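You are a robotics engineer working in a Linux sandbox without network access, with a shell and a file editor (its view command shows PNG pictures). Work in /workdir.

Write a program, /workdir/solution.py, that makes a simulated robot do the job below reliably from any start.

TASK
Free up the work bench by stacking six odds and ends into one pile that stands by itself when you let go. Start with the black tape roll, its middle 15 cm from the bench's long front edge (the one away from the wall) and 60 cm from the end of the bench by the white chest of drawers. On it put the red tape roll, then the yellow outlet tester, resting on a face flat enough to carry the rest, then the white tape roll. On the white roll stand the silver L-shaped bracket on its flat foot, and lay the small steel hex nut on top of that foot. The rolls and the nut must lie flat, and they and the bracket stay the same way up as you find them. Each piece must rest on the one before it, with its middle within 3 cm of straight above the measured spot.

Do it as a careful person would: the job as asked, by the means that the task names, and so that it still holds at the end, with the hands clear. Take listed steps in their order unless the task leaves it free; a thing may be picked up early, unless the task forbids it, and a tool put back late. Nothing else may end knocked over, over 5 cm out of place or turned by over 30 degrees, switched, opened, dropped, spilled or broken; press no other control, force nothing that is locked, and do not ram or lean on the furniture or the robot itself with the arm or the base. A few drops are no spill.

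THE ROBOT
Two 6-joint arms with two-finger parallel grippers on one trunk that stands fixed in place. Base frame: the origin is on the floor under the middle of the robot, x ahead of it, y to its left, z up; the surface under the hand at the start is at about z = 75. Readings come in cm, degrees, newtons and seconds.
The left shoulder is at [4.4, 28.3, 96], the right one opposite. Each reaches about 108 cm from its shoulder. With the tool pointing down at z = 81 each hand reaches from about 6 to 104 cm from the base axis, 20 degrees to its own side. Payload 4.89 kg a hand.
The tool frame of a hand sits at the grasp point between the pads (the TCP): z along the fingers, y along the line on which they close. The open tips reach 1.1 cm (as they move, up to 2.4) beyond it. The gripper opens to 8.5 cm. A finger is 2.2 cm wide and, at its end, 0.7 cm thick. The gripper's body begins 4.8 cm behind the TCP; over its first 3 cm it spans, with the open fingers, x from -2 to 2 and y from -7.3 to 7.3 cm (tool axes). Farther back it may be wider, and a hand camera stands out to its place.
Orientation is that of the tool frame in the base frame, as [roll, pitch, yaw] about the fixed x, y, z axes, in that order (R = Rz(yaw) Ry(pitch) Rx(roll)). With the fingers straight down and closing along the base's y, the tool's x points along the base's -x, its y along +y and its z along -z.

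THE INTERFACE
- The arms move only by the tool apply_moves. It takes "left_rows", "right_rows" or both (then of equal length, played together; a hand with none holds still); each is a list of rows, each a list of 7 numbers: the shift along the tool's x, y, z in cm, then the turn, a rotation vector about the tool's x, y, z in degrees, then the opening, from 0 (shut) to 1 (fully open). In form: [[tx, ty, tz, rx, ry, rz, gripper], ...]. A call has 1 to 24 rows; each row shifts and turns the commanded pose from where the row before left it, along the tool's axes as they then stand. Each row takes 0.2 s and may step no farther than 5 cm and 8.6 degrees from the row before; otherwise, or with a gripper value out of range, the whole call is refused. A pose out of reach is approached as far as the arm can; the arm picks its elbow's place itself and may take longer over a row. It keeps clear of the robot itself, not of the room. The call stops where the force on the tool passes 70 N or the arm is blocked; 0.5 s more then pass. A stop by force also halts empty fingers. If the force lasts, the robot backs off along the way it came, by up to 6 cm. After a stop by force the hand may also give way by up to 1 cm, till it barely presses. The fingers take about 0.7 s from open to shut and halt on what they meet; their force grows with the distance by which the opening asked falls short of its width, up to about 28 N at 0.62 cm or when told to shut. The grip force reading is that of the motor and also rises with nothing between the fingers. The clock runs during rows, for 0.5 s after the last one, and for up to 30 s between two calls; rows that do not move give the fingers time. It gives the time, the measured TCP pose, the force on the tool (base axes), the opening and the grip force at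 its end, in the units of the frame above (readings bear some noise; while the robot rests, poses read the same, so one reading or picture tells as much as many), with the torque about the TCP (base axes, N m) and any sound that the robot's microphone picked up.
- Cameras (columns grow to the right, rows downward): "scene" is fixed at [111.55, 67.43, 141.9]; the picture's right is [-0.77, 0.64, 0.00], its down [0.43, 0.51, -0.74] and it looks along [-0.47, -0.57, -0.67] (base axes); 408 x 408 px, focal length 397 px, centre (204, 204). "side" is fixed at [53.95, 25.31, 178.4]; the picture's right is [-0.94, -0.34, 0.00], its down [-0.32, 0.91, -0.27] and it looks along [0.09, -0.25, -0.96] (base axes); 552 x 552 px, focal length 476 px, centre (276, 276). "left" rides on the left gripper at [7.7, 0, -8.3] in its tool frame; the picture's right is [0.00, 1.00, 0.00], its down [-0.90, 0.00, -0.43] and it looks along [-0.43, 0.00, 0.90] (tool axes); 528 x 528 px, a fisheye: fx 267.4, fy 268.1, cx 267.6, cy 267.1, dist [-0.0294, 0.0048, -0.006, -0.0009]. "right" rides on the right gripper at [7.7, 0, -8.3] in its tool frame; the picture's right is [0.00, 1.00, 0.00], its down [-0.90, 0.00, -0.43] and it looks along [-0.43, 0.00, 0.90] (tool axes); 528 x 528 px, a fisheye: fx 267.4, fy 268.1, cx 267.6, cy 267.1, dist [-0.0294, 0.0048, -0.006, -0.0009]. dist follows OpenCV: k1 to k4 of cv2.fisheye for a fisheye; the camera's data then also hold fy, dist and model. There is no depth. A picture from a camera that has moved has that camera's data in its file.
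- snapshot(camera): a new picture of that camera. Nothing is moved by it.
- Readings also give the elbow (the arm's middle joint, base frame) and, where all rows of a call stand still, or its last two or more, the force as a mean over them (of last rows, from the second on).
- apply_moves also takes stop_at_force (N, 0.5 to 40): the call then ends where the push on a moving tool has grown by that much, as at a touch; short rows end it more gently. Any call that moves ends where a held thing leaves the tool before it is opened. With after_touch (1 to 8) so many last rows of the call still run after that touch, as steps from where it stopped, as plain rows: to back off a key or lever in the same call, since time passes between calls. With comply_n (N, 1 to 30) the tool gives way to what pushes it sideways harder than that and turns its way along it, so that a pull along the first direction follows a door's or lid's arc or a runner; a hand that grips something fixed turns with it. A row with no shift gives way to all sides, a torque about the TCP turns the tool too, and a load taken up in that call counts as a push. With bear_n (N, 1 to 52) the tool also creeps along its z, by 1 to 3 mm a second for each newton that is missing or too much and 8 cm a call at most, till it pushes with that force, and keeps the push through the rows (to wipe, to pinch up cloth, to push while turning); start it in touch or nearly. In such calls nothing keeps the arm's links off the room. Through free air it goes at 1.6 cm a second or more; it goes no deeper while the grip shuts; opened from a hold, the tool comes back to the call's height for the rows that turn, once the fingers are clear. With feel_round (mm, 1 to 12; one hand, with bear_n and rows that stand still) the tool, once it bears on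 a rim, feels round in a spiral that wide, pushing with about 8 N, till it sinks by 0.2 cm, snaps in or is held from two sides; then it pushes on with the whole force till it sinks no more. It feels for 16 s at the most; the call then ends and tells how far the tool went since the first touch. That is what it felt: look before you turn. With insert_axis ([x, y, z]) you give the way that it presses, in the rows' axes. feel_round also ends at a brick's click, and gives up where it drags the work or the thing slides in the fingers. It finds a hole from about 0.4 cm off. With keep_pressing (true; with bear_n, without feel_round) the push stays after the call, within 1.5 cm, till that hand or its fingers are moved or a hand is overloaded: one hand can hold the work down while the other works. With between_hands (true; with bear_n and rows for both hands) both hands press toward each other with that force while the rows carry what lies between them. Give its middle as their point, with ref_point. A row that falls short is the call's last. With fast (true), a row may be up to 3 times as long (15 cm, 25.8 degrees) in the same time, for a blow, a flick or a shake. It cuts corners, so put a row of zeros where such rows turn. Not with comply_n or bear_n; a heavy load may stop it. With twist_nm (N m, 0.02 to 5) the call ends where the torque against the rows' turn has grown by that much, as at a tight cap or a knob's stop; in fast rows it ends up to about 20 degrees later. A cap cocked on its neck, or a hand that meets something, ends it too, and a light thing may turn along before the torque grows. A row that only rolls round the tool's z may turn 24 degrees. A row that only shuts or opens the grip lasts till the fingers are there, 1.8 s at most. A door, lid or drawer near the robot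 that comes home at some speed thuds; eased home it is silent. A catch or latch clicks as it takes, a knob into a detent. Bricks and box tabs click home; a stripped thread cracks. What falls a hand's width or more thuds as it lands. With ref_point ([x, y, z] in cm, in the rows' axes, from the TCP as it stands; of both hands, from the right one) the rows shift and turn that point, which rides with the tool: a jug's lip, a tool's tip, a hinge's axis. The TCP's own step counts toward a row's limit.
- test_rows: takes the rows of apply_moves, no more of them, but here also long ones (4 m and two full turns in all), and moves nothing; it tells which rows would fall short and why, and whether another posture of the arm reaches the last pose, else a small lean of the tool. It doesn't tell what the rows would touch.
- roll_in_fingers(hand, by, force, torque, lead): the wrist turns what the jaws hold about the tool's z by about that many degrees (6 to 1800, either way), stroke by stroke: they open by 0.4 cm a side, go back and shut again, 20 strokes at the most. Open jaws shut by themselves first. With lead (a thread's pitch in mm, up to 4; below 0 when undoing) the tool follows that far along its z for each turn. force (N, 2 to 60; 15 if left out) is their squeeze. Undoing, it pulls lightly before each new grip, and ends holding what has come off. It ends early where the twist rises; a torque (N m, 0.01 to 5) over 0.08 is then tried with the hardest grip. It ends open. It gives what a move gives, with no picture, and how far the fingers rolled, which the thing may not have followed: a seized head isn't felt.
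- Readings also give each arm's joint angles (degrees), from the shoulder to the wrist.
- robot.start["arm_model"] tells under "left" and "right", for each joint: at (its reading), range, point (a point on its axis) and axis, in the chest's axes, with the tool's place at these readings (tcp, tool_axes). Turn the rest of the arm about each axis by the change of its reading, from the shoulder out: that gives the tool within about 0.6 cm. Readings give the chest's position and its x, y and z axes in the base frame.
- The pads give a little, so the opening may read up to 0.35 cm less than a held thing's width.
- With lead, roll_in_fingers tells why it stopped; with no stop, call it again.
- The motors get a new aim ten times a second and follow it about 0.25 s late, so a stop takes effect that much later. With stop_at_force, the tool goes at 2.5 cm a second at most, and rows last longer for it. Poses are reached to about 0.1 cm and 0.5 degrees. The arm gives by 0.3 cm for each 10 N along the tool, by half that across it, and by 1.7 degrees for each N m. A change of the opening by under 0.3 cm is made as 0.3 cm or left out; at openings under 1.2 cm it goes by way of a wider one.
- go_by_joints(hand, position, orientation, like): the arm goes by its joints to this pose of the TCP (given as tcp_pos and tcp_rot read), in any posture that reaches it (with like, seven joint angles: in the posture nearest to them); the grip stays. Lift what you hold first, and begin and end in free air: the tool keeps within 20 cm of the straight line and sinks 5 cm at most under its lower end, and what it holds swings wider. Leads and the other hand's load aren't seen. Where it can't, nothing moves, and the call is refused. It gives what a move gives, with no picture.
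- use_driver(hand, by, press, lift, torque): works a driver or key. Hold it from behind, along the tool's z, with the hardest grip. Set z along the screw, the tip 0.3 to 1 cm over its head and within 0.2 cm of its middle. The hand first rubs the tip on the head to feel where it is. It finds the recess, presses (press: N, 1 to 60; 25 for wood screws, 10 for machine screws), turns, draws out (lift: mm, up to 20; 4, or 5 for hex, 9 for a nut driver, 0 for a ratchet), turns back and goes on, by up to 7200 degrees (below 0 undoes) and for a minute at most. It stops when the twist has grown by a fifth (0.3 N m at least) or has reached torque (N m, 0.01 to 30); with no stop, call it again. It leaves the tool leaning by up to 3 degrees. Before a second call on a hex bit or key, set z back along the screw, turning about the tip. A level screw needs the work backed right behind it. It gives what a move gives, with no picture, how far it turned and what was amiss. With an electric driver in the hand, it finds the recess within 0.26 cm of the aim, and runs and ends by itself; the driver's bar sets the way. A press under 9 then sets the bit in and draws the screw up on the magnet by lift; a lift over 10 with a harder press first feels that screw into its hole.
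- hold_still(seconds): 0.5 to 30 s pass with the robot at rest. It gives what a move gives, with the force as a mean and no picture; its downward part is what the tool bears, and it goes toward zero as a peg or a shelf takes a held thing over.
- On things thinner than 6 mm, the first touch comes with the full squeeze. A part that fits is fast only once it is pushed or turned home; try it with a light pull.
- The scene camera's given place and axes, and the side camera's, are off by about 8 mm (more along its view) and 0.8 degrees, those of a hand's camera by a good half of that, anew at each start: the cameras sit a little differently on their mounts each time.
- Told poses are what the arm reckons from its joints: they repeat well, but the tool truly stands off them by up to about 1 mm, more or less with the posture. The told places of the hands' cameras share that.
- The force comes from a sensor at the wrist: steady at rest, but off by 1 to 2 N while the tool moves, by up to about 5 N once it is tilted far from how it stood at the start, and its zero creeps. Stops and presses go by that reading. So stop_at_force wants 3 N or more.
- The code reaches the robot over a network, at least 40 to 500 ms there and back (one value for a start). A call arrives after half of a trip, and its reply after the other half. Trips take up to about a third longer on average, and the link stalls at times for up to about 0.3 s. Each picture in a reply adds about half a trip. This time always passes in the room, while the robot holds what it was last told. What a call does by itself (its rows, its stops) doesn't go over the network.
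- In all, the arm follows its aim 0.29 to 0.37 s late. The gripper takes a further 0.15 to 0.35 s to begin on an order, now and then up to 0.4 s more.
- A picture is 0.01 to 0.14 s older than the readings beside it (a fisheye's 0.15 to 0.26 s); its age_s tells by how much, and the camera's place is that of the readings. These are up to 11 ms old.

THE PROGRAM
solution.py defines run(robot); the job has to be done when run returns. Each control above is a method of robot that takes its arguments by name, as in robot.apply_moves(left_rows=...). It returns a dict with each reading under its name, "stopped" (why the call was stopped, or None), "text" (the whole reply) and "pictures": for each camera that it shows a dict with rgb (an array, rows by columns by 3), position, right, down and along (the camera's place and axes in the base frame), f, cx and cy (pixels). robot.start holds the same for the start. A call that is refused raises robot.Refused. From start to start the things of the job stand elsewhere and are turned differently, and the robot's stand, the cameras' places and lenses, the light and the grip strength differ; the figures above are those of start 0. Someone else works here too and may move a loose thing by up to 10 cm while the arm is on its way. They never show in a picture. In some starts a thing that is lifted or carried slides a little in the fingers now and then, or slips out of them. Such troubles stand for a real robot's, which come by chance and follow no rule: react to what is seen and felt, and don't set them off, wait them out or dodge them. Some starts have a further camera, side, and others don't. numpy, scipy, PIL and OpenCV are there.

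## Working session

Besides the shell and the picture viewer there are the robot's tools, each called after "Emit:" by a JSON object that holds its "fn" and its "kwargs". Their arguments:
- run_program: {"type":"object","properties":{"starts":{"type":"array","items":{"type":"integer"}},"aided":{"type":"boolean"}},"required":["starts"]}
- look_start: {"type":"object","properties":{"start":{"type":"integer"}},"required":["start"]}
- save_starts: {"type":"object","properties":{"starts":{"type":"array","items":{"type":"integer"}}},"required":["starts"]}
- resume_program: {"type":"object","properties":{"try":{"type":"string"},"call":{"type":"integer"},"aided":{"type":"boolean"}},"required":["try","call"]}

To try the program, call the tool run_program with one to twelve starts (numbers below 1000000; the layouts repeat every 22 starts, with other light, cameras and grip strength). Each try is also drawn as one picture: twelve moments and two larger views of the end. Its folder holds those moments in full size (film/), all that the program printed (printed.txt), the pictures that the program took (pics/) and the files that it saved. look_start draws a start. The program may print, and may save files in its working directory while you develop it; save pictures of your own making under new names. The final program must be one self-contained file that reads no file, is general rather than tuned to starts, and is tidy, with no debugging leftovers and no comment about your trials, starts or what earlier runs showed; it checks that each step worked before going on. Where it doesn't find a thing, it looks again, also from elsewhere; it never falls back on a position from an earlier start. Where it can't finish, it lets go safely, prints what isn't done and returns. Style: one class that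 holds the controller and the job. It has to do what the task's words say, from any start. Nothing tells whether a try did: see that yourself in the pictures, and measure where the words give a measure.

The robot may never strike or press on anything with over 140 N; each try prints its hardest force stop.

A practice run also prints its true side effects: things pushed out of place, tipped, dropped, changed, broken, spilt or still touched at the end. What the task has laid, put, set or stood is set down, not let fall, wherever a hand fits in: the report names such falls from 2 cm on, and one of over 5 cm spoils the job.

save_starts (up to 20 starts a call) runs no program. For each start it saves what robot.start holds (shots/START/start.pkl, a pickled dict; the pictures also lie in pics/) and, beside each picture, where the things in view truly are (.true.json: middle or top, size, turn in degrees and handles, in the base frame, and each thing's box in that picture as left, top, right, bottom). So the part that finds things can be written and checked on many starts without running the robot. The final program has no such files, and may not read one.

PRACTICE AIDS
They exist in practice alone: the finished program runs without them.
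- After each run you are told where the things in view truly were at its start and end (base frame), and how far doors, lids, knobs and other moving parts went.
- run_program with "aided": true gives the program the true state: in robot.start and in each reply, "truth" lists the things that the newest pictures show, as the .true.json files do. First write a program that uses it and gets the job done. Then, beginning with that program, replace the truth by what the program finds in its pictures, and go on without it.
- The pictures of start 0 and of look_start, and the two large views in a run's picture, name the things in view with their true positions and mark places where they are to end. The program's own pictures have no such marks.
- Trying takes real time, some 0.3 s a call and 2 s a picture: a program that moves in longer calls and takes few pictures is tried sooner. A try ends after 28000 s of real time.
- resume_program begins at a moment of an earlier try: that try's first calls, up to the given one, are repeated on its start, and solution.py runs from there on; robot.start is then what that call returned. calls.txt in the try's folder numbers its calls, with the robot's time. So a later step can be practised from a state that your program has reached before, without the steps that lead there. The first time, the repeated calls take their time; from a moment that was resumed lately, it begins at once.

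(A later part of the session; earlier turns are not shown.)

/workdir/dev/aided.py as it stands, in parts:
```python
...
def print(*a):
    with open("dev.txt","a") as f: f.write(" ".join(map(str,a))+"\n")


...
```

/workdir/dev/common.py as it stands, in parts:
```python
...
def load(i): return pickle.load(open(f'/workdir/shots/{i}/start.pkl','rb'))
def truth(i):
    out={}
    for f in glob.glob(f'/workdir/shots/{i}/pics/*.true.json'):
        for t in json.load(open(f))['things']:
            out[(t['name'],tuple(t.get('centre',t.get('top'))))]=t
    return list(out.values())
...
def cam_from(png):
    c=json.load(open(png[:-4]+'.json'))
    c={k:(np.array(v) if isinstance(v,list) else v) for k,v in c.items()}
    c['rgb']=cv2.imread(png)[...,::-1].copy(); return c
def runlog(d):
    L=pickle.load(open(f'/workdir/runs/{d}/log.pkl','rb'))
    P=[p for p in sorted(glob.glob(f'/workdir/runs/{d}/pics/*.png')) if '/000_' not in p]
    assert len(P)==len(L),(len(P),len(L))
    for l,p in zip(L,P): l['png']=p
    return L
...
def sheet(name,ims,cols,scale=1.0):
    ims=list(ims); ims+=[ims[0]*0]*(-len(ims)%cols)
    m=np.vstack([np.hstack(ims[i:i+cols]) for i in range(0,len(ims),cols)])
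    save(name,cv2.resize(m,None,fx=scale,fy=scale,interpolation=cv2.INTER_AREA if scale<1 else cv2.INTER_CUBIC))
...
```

```bash
cd /workdir; cat runs/005_start4/dev.txt | cut -c1-220; ls runs/005_start4; head -c 1500 runs/005_start4/printed.txt; ls shots/0 shots/0/pics; python3 -c "
import pickle
s=pickle.load(open('shots/0/start.pkl','rb'))
print(s.keys()); print({k:{a:(b.shape if a=='rgb' else b) for a,b in v.items()} for k,v in s['pictures'].items()})"
```

```text
black roll plan 0.06 right 6.2 [ 54.7 -25.7  77.1 -12.    0. ] [73.6  1.5 77.1  3.   0. ]
   grasp [-0.08  0.05 -0.03  0.2  -0.  ] 6.2 30.6 [0.1, -0.6, 0.6]
   carried True [ 0.06 -0.06  0.05 -0.1   0.1 ] slid [-0.08  0.03  0.1 ] 1 6.2 [0.2, -0.4, -0.4]
   stopped: 66.9 stopped in row 16 (right hand): the force on the tool changed by as much as was asked; the commanded pose now  [73.61, 1.38, 77.09] [0.5, -0.1, 0.9] 6.2
   down [ 0.04 -0.08  0.02 -0.1   0.1 ] [0.5, -0.1, 0.9]
   result [ 0.13 -0.06 -0.02] 0 [75.0, 76.9]
red roll plan 0.0 right 6.2 [55.2 -8.  77.1 21.   0. ] [73.6  1.5 79.  21.   0. ]
   grasp [ 0.01 -0.02 -0.03 -0.1  -0.2 ] 6.2 30.4 [-0.4, -0.5, 0.4]
   carried True [-0.05  0.03  0.02  0.3   0.2 ] slid [ 0.03 -0.01  0.07] 0 6.2 [-0.4, -0.7, -0.3]
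   stopped: 90.9 stopped in row 16 (right hand): the force on the tool changed by as much as was asked; the commanded pose now  [73.53, 1.46, 79.0] [0.0, -0.7, 0.7] 6.2
   down [-0.04  0.    0.03 -0.2   0.1 ] [0.0, -0.7, 0.7]
   result [ 0.03  0.04 -0.02] 0 [76.9, 78.8]
tester plan 0.38 right 3.2 [ 67.6 -18.1  77.7 -45.    0. ] [ 73.6   1.5  81.5 -10.    0. ]
   grasp [ 0.04  0.05  0.04  0.1  -0.3 ] 3.2 30.8 [-0.5, -0.1, 0.8]
   carried True [ 0.1  -0.01 -0.09 -0.2  -0.  ] slid [-0.06  0.03  0.1 ] 90 3.2 [0.2, -0.5, -0.1]
   stopped: 113.7 stopped in row 15 (right hand): the force on the tool changed by as much as was asked; the commanded pose now  [73.56, 1.49, 81.56] [0.5, -0.1, 1.2] 3.2
   down [-0.01  0.03  0.03 -0.2  -0.  ] [0.5, -0.1, 1.2]
   result [-0.03  0.03 -0.03] 90 [78.8, 81.5]
white roll plan 0.0 right 6.2 [ 50.3 -17.5  77.1  21.    0. ] [73.6  1.5 83.6 21.   0. ]
   grasp [ 0.03 -0.07  0.05  0.2  -0.2 ] 6.2 31.0 [-0.4, -0.3, 0.6]
   carried True [ 0.04 -0.07 -0.02 -0.3  -0.2 ] slid [-0.03  0.03  0.05] 0 6.2 [0.0, -0.8, -0.2]
   stopped: 138.7 stopped in row 16 (right hand): the force on the tool changed by as much as was asked; the commanded pose now  [73.66, 1.39, 83.59] [0.1, 0.1, 1.2] 6.2
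   down [ 0.09 -0.07  0.02  0.2  -0.2 ] [0.1, 0.1, 1.2]
   result [ 0.13 -0.06 -0.02] 0 [81.5, 83.4]
bracket plan 3.51 left 4.0 [97.2  9.9 80.3 -6.  20. ] [ 75.1   1.2  88.7 -10.   20. ]
   grasp [-0.08  0.03 -0.01 -0.36  0.  ] 4.02 30.9 [0.2, 0.0, 1.8]
   carried True [ 0.03  0.03 -0.03 -0.1   0.1 ] slid [-0.58  0.14  1.89] 0 4.02 [0.1, -0.2, 0.5]
   stopped: 169.2 stopped in row 19 (left hand): the force on the tool changed by as much as was asked; the commanded pose now l [75.14, 1.22, 88.36] [-0.1, -0.1, 2.5] 4.02
   down [ 0.04  0.03 -0.32 -0.03  0.1 ] [-0.1, -0.1, 2.5]
   result [ 1.31  0.05 -1.9 ] 0 [81.5, 87.5]
nut plan 0.09 left 1.6 [85.5 25.8 77.5  9.   0. ] [ 73.8   1.7  84.2 -13.    0. ]
   grasp [ 0.   -0.04 -0.03 -0.1  -0.1 ] 0.0 24.9 [0.1, -0.2, 0.8]
   carried True [ 0.06 -0.01 -0.11  0.2   0.2 ] slid [-5.44 27.96  8.22] 0 0.0 [0.2, -0.1, 1.4]
   stopped: 195.4 stopped in row 16 (left hand): the force on the tool changed by as much as was asked; the commanded pose now l [73.87, 1.65, 84.1] [0.3, -0.1, 1.1] 0.0
   down [ 0.07 -0.05 -0.12  0.2   0.2 ] [0.3, -0.1, 1.1]
   result [16.9 25.3 -6.7] 0 [75.0, 75.8]
{'black roll': [-6.8, -7.8, -0.0], 'red roll': [0.0, -0.1, 1.9], 'tester': [-0.0, -0.1, 3.8], 'white roll': [0.1, -0.1, 6.5], 'bracket': [0.2, 0.0, 6.5], 'nut': [17.1, 25.5, 0.0]}
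calls.txt
dev.txt
film
film.png
log.pkl
pics
printed.txt
solution.py
solution.py:65: RuntimeWarning: invalid value encountered in arcsin
  return np.degrees(np.arctan2(d[1], d[0]) - np.arcsin(self.arms[hand]['offset'] / np.hypot(*d)))
shots/0:
pics
start.pkl

shots/0/pics:
000_left.json
000_left.png
000_left.true.json
000_right.json
000_right.png
000_right.true.json
000_scene.json
000_scene.png
000_scene.true.json
000_side.json
000_side.png
000_side.true.json
dict_keys(['stopped', 'text', 't', 'left_tcp_pos', 'left_tcp_rot', 'left_wrist_force', 'left_torque', 'left_width', 'left_grip_force', 'left_joint angles', 'left_elbow', 'right_tcp_pos', 'right_tcp_rot', 'right_wrist_force', 'right_torque', 'right_width', 'right_grip_force', 'right_joint angles', 'right_elbow', 'chest position', 'chest axes', 'pictures', 'arm_model'])
{'scene': {'position': array([111.55,  67.43, 141.9 ]), 'right': array([-0.7703,  0.6377,  0.    ]), 'down': array([ 0.4254,  0.5139, -0.7449]), 'along': array([-0.475 , -0.5738, -0.6672]), 'f': 397.0, 'cx': 204.0, 'cy': 204.0, 'age_s': 0.128, 'rgb': (408, 408, 3)}, 'right': {'position': array([ 58.07, -23.89, 114.9 ]), 'right': array([-2.e-04,  1.e+00,  3.e-04]), 'down': array([0.9033, 0.    , 0.4292]), 'along': array([ 4.292e-01,  4.000e-04, -9.033e-01]), 'f': 267.4, 'cx': 267.6, 'cy': 267.1, 'fy': 268.1, 'dist': array([-0.0294,  0.0048, -0.006 , -0.0009]), 'model': 'fisheye', 'age_s': 0.235, 'rgb': (528, 528, 3)}, 'left': {'position': array([ 43.25,  23.29, 112.48]), 'right': array([-1.4e-03,  1.0e+00,  2.0e-04]), 'down': array([0.9035, 0.0011, 0.4286]), 'along': array([ 4.286e-01,  8.000e-04, -9.035e-01]), 'f': 267.4, 'cx': 267.6, 'cy': 267.1, 'fy': 268.1, 'dist': array([-0.0294,  0.0048, -0.006 , -0.0009]), 'model': 'fisheye', 'age_s': 0.216, 'rgb':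 (528, 528, 3)}, 'side': {'position': array([ 53.95,  25.31, 178.4 ]), 'right': array([-0.9418, -0.3361,  0.    ]), 'down': array([-0.3237,  0.907 , -0.2693]), 'along': array([ 0.0905, -0.2536, -0.9631]), 'f': 476.3, 'cx': 276.0, 'cy': 276.0, 'age_s': 0.111, 'rgb': (552, 552, 3)}}
```

View /workdir/start0/pics/000_scene.png

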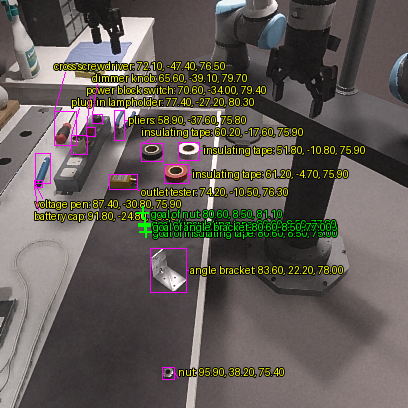

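```bash
cd /workdir/dev; python3 -c "
from common import *
ims=[]
for i in (0,3,7,12,16,20):
    s=load(i)['pictures']
    ims+= [cv2.resize(s[k]['rgb'],(400,400),interpolation=cv2.INTER_AREA) for k in ('scene','left','right')]
sheet('starts',ims,6,0.75)
"
```

```text
(no output)
```

View /workdir/view/starts.png

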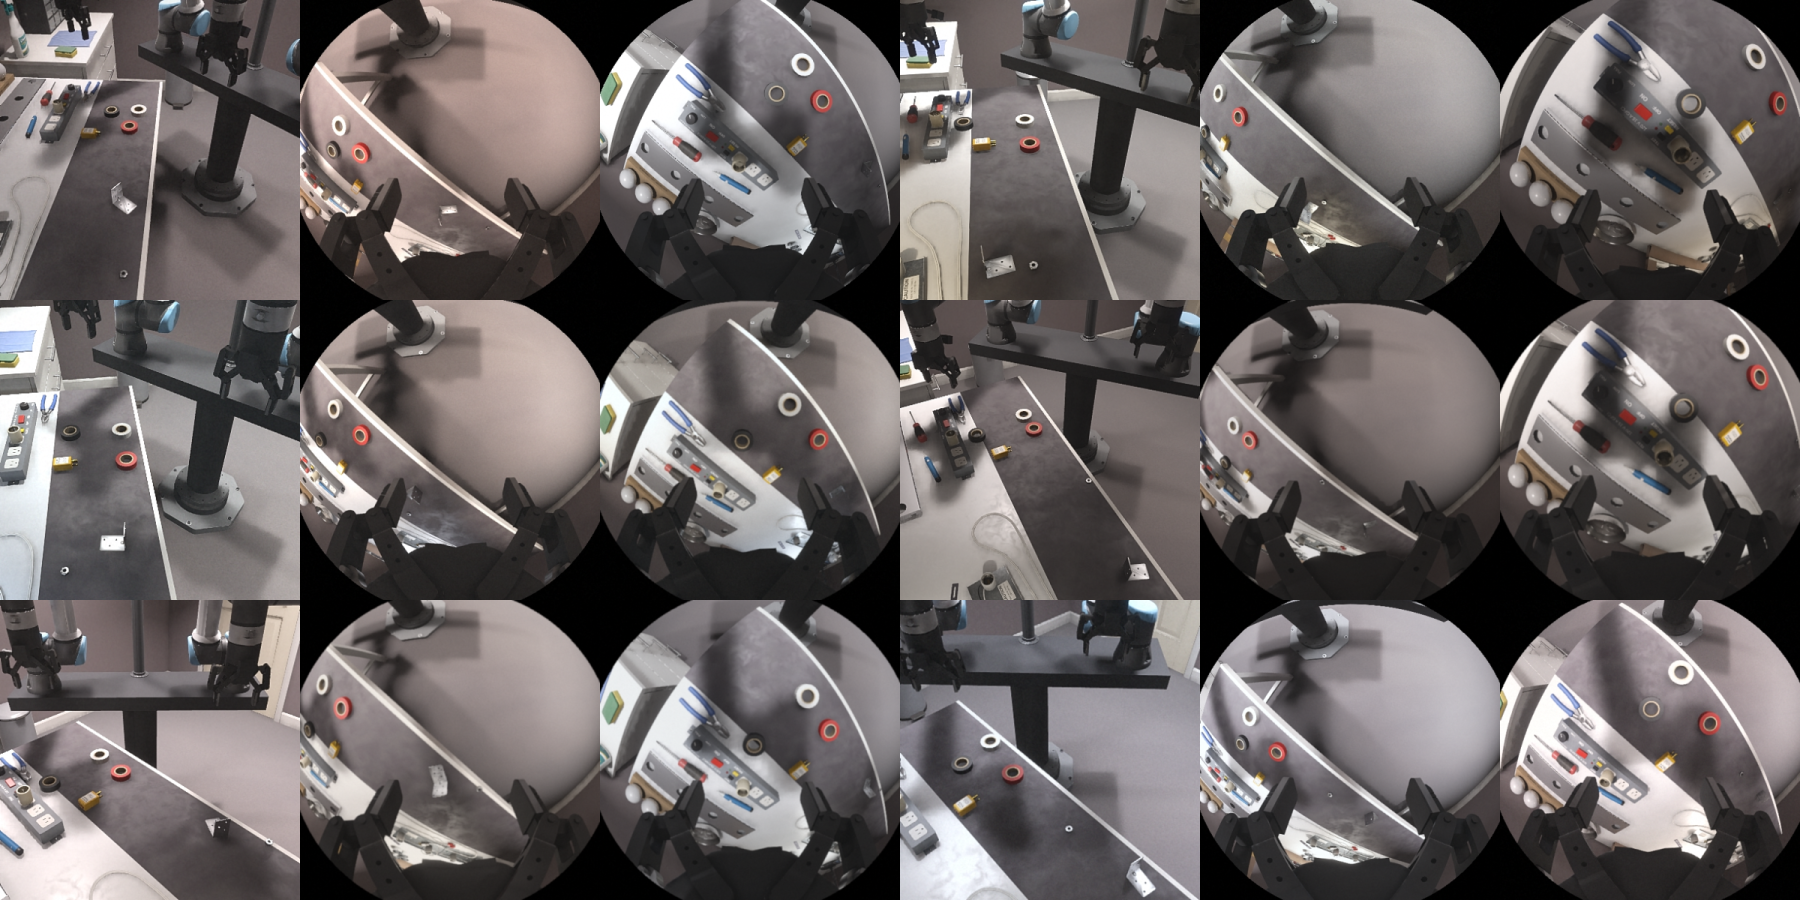

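```bash
cd /workdir/dev; python3 -c "
from common import *
for i in range(0,40):
    s=load(i); T=truth(i)
    b=[t for t in T if t['name']=='bench top'][0]
    A=np.array([1,1])/2**.5;B=np.array([1,-1])/2**.5
    c=np.array(b['top'][:2])-86*A-35*B
    uv=lambda p:np.round([(np.array(p[:2])-c)@A,(np.array(p[:2])-c)@B]).astype(int).tolist()
    print(i,c.round(1),'L',uv(s['left_tcp_pos']),round(s['left_tcp_pos'][2]),round(s['left_tcp_rot'][2]),'R',uv(s['right_tcp_pos']),round(s['right_tcp_pos'][2]),round(s['right_tcp_rot'][2]),'scene',uv(s['pictures']['scene']['position']),round(s['pictures']['scene']['position'][2]), s['pictures']['scene']['rgb'].shape[0], s['pictures']['left']['rgb'].shape[0], round(s['pictures']['left']['f']))
"
```

```text
0 [ 27.5 -23.4] L [50, -16] 104 -180 R [27, 28] 107 -180 scene [124, -5] 142 408 528 267
1 [ 20.5 -23.4] L [68, -15] 103 180 R [32, 31] 102 -180 scene [124, 22] 138 408 528 267
2 [ 27.5 -23.4] L [48, -13] 104 -180 R [18, 16] 106 -180 scene [105, 37] 139 408 528 267
3 [ 24.  -26.9] L [71, -14] 106 -180 R [26, 39] 99 180 scene [124, 20] 134 408 528 267
4 [ 20.5 -30.4] L [59, -15] 106 180 R [27, 24] 110 180 scene [90, 63] 141 408 528 267
5 [ 24.  -26.9] L [68, -16] 109 -180 R [27, 14] 101 -180 scene [115, 33] 143 408 528 267
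6 [ 24.  -26.9] L [59, -5] 108 -180 R [29, 33] 102 -180 scene [116, 34] 181 408 528 267
7 [ 24.  -26.9] L [60, -17] 106 -180 R [24, 16] 108 -180 scene [110, 10] 141 408 528 267
8 [ 31.1 -26.9] L [63, -13] 101 -180 R [23, 9] 100 -180 scene [66, 64] 160 408 528 267
9 [ 24.  -19.8] L [70, -3] 100 -180 R [28, 16] 107 180 scene [148, 34] 167 408 528 267
10 [ 20.5 -23.4] L [69, -2] 105 -180 R [23, 21] 107 -180 scene [92, 65] 143 408 528 267
11 [ 24.  -26.9] L [66, -5] 104 180 R [27, 14] 104 -180 scene [121, 38] 137 408 528 267
12 [ 27.5 -23.4] L [56, -21] 109 180 R [27, 36] 100 180 scene [113, 39] 156 408 528 267
13 [ 24.  -26.9] L [53, -13] 104 180 R [32, 22] 105 -180 scene [162, 11] 149 408 528 267
14 [ 24.  -26.9] L [53, -12] 106 180 R [28, 38] 99 -180 scene [117, 56] 154 408 528 267
15 [ 20.5 -30.4] L [54, -6] 107 180 R [23, 32] 103 -180 scene [91, 33] 162 408 528 267
16 [ 27.5 -23.4] L [64, -9] 103 180 R [22, 23] 105 -180 scene [103, 59] 141 408 528 267
17 [ 24.  -26.9] L [65, -18] 108 -180 R [25, 15] 104 -180 scene [70, 57] 157 408 528 267
18 [ 27.5 -30.4] L [52, -15] 107 -180 R [18, 17] 99 180 scene [128, -2] 134 408 528 267
19 [ 20.5 -23.4] L [67, -14] 108 -180 R [28, 19] 106 -180 scene [161, 4] 166 408 528 267
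20 [ 27.5 -23.4] L [50, -18] 110 -180 R [30, 18] 106 180 scene [98, 45] 155 408 528 267
21 [ 20.5 -30.4] L [55, -7] 101 -180 R [23, 22] 101 180 scene [112, 34] 183 408 528 267
22 [ 27.5 -23.4] L [55, -17] 109 180 R [24, 13] 104 180 scene [99, 48] 154 408 528 267
23 [ 20.5 -23.4] L [66, -14] 105 180 R [36, 24] 100 180 scene [102, 61] 138 408 528 267
24 [ 27.5 -23.4] L [62, -6] 102 180 R [24, 29] 104 180 scene [-25, 38] 131 408 528 267
25 [ 24.  -26.9] L [52, -12] 99 -180 R [28, 24] 101 -180 scene [100, 54] 145 408 528 267
26 [ 20.5 -30.4] L [64, -14] 108 180 R [31, 35] 104 180 scene [104, -1] 156 408 528 267
27 [ 24.  -26.9] L [59, -14] 104 180 R [32, 27] 103 -180 scene [93, 55] 151 408 528 267
28 [ 24.  -26.9] L [51, -10] 109 -180 R [20, 26] 99 180 scene [105, 35] 139 408 528 267
29 [ 24.  -26.9] L [52, -11] 108 -180 R [23, 24] 100 180 scene [97, 52] 136 408 528 267
30 [ 31.1 -26.9] L [60, -20] 101 -180 R [29, 25] 103 180 scene [108, -4] 161 408 528 267
31 [ 24.  -19.8] L [58, -16] 101 180 R [28, 22] 108 -180 scene [122, -15] 142 408 528 267
32 [ 20.5 -23.4] L [63, -15] 104 180 R [34, 29] 106 -180 scene [110, 10] 150 408 528 267
33 [ 24.  -26.9] L [60, -16] 104 -180 R [21, 29] 104 180 scene [89, 46] 160 408 528 267
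34 [ 27.5 -23.4] L [50, -19] 110 -180 R [19, 16] 100 180 scene [23, 62] 159 408 528 267
35 [ 24.  -26.9] L [52, -10] 108 180 R [26, 22] 109 -180 scene [116, -9] 152 408 528 267
36 [ 24.  -26.9] L [73, -10] 105 180 R [24, 16] 107 -180 scene [144, 46] 180 408 528 267
37 [ 20.5 -30.4] L [58, -13] 105 -180 R [28, 40] 106 -180 scene [107, 49] 140 408 528 267
38 [ 27.5 -23.4] L [66, -9] 101 -180 R [25, 25] 101 180 scene [131, 17] 182 408 528 267
39 [ 24.  -26.9] L [70, -16] 107 180 R [25, 15] 107 180 scene [73, 60] 153 408 528 267
```

```bash
cd /workdir; for d in runs/005_*; do awk -v d=$d '/ plan /{n=$1" "$2} /carried/{print d, n, $0}' $d/dev.txt | python3 -c "
import sys,re
for l in sys.stdin:
    m=re.search(r'slid \[(.*?)\] (\S+) (\S+)',l); v=[float(x) for x in m.group(1).split()]
    if max(map(abs,v))>.25 or 'False' in l: print(l.split()[0][5:],l.split()[1],'False' in l,v,m.group(2),m.group(3))
"; grep -h -E "MOVED|left the tool|LOST" $d/dev.txt | cut -c1-230; done; cd dev; python3 -c "
from common import *
for i in range(22):
    T=truth(i)
    b=[t for t in T if t['name']=='bench top'][0]
    A=np.array([1,1])/2**.5;B=np.array([1,-1])/2**.5
    c=np.array(b['top'][:2])-86*A-35*B; sp=c+60*A+15*B
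    print(i,{t['name'][:7]:round(float(np.hypot(*(np.array(t['centre'][:2])-sp)))) for t in T if t['name'] in('nut','angle bracket')},end='; ')
"
```

```text
005_start10 black False [-0.05, -0.02, 0.78] 0 6.0
005_start10 bracket False [-0.02, 0.03, 0.62] 0 0.25
   MOVED before near [ 67.55961941 -11.05961941  74.97      ] [ 64.83887442 -18.26347539  74.97      ]
   MOVED before near [ 47.7  -11.    74.98] [51.6  -6.7  74.98]
005_start13 tester True [-0.55, -2.94, 5.04] 90 0.0
005_start13 tester False [0.02, 0.01, 0.35] 90 3.2
   MOVED before near [61.   -2.5  74.98] [ 63.4  -10.8   74.98]
   stopped: 133.8 stopped in row 9 (right hand): the held thing left the tool; the commanded pose is now the measured one [75.33, -0.95, 82.7] [-0.1, 0.3, -0.2] 0.0
   LOST {'name': 'outlet tester', 'centre': [74.2, -3.6, 76.3], 'size': [3.2, 2.7, 7.2], 'yaw': -116.0, 'tilt': 90, 'foot_top_z': [75.0, 77.7]}
   MOVED before near [ 43.9  -21.    74.98] [ 38.4  -26.5   74.98]
005_start19 red False [0.04, -0.04, 0.45] 0 6.01
005_start19 tester False [-0.9, -0.0, 1.69] 98 3.2
005_start19 bracket False [0.69, 0.01, 1.38] 1 0.25
005_start21 bracket False [0.16, 0.07, 0.64] 1 0.25
   MOVED before near [56.9  -5.4  74.98] [ 59.1  -13.6   74.98]
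005_start4 bracket False [-0.58, 0.14, 1.89] 0 4.02
005_start4 nut False [-5.44, 27.96, 8.22] 0 0.0
005_start7 tester False [0.01, -0.02, 0.61] 90 3.2
0 {'angle b': 14, 'nut': 33}; 1 {'angle b': 27, 'nut': 17}; 2 {'angle b': 18, 'nut': 16}; 3 {'angle b': 25, 'nut': 25}; 4 {'angle b': 23, 'nut': 27}; 5 {'angle b': 11, 'nut': 27}; 6 {'angle b': 12, 'nut': 10}; 7 {'angle b': 9, 'nut': 16}; 8 {'angle b': 34, 'nut': 20}; 9 {'angle b': 31, 'nut': 19}; 10 {'angle b': 10, 'nut': 28}; 11 {'angle b': 27, 'nut': 15}; 12 {'angle b': 37, 'nut': 14}; 13 {'angle b': 33, 'nut': 16}; 14 {'angle b': 40, 'nut': 14}; 15 {'angle b': 17, 'nut': 10}; 16 {'angle b': 15, 'nut': 28}; 17 {'angle b': 24, 'nut': 28}; 18 {'angle b': 28, 'nut': 11}; 19 {'angle b': 39, 'nut': 27}; 20 {'angle b': 28, 'nut': 9}; 21 {'angle b': 15, 'nut': 9}; 
```

```bash
cd /workdir/dev; python3 -c "
from common import *
L=runlog('005_start4'); ims=[]
for l in L:
    if l['tag'].endswith('nut'):
        print(l['tag'],l['now']['t'],l['now']['left_tcp_pos'],[t['centre'] for t in l['truth'] if t['name']=='nut'])
        ims.append(cam_from(l['png'])['rgb'])
sheet('a',ims[:3],3,0.8)
L=runlog('005_start13')
for l in L:
    if l['tag'].endswith('tester'):
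        print(l['tag'],l['now']['t'],l['now']['right_tcp_pos'],[t['centre'] for t in l['truth'] if t['name']=='outlet tester'])
"; grep -n -B3 -A3 "133.8" ../runs/005_start13/calls.txt | cut -c1-200
```

```text
hover nut 178.7 [85.6, 25.82, 86.65] [[85.5, 25.8, 75.4]]
near nut 181.0 [85.5, 25.77, 81.53] [[85.5, 25.8, 75.4]]
grasp nut 186.0 [85.5, 25.76, 77.49] [[90.7, 27.0, 75.4]]
carried nut 191.3 [73.86, 1.69, 85.61] [[90.7, 27.0, 75.4]]
placed nut 199.6 [73.88, 1.67, 91.57] [[90.7, 27.0, 75.4]]
check nut 202.8 [92.96, 28.58, 87.97] [[90.7, 27.0, 75.4]]
hover tester 122.5 [71.27, -14.59, 86.7] [[70.7, -14.1, 76.3]]
near tester 124.7 [71.14, -14.57, 81.73] [[70.7, -14.1, 76.3]]
grasp tester 130.6 [71.15, -14.56, 77.66] [[70.7, -14.1, 76.3]]
carried tester 133.8 [75.33, -0.95, 82.7] [[74.2, -3.6, 76.3]]
lost tester 136.0 [75.31, -0.98, 88.68] [[74.2, -3.6, 76.3]]
hover tester 138.2 [74.81, -3.9, 86.71] [[74.2, -3.6, 76.3]]
near tester 140.5 [74.79, -3.8, 81.68] [[74.2, -3.6, 76.3]]
grasp tester 146.1 [74.72, -3.89, 77.67] [[74.2, -3.6, 76.4]]
carried tester 149.5 [76.99, 4.93, 83.02] [[76.4, 5.0, 81.4]]
placed tester 158.1 [77.08, 4.91, 87.34] [[76.5, 5.0, 80.1]]
check tester 161.4 [78.97, 2.85, 90.27] [[76.5, 5.0, 80.1]]
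65-65 128.4 s apply_moves
66-66 130.6 s apply_moves
67-67 130.9 s snapshot
68:68 133.8 s apply_moves
69-69 134.1 s snapshot
70-70 136.0 s apply_moves
71-71 136.4 s snapshot
```

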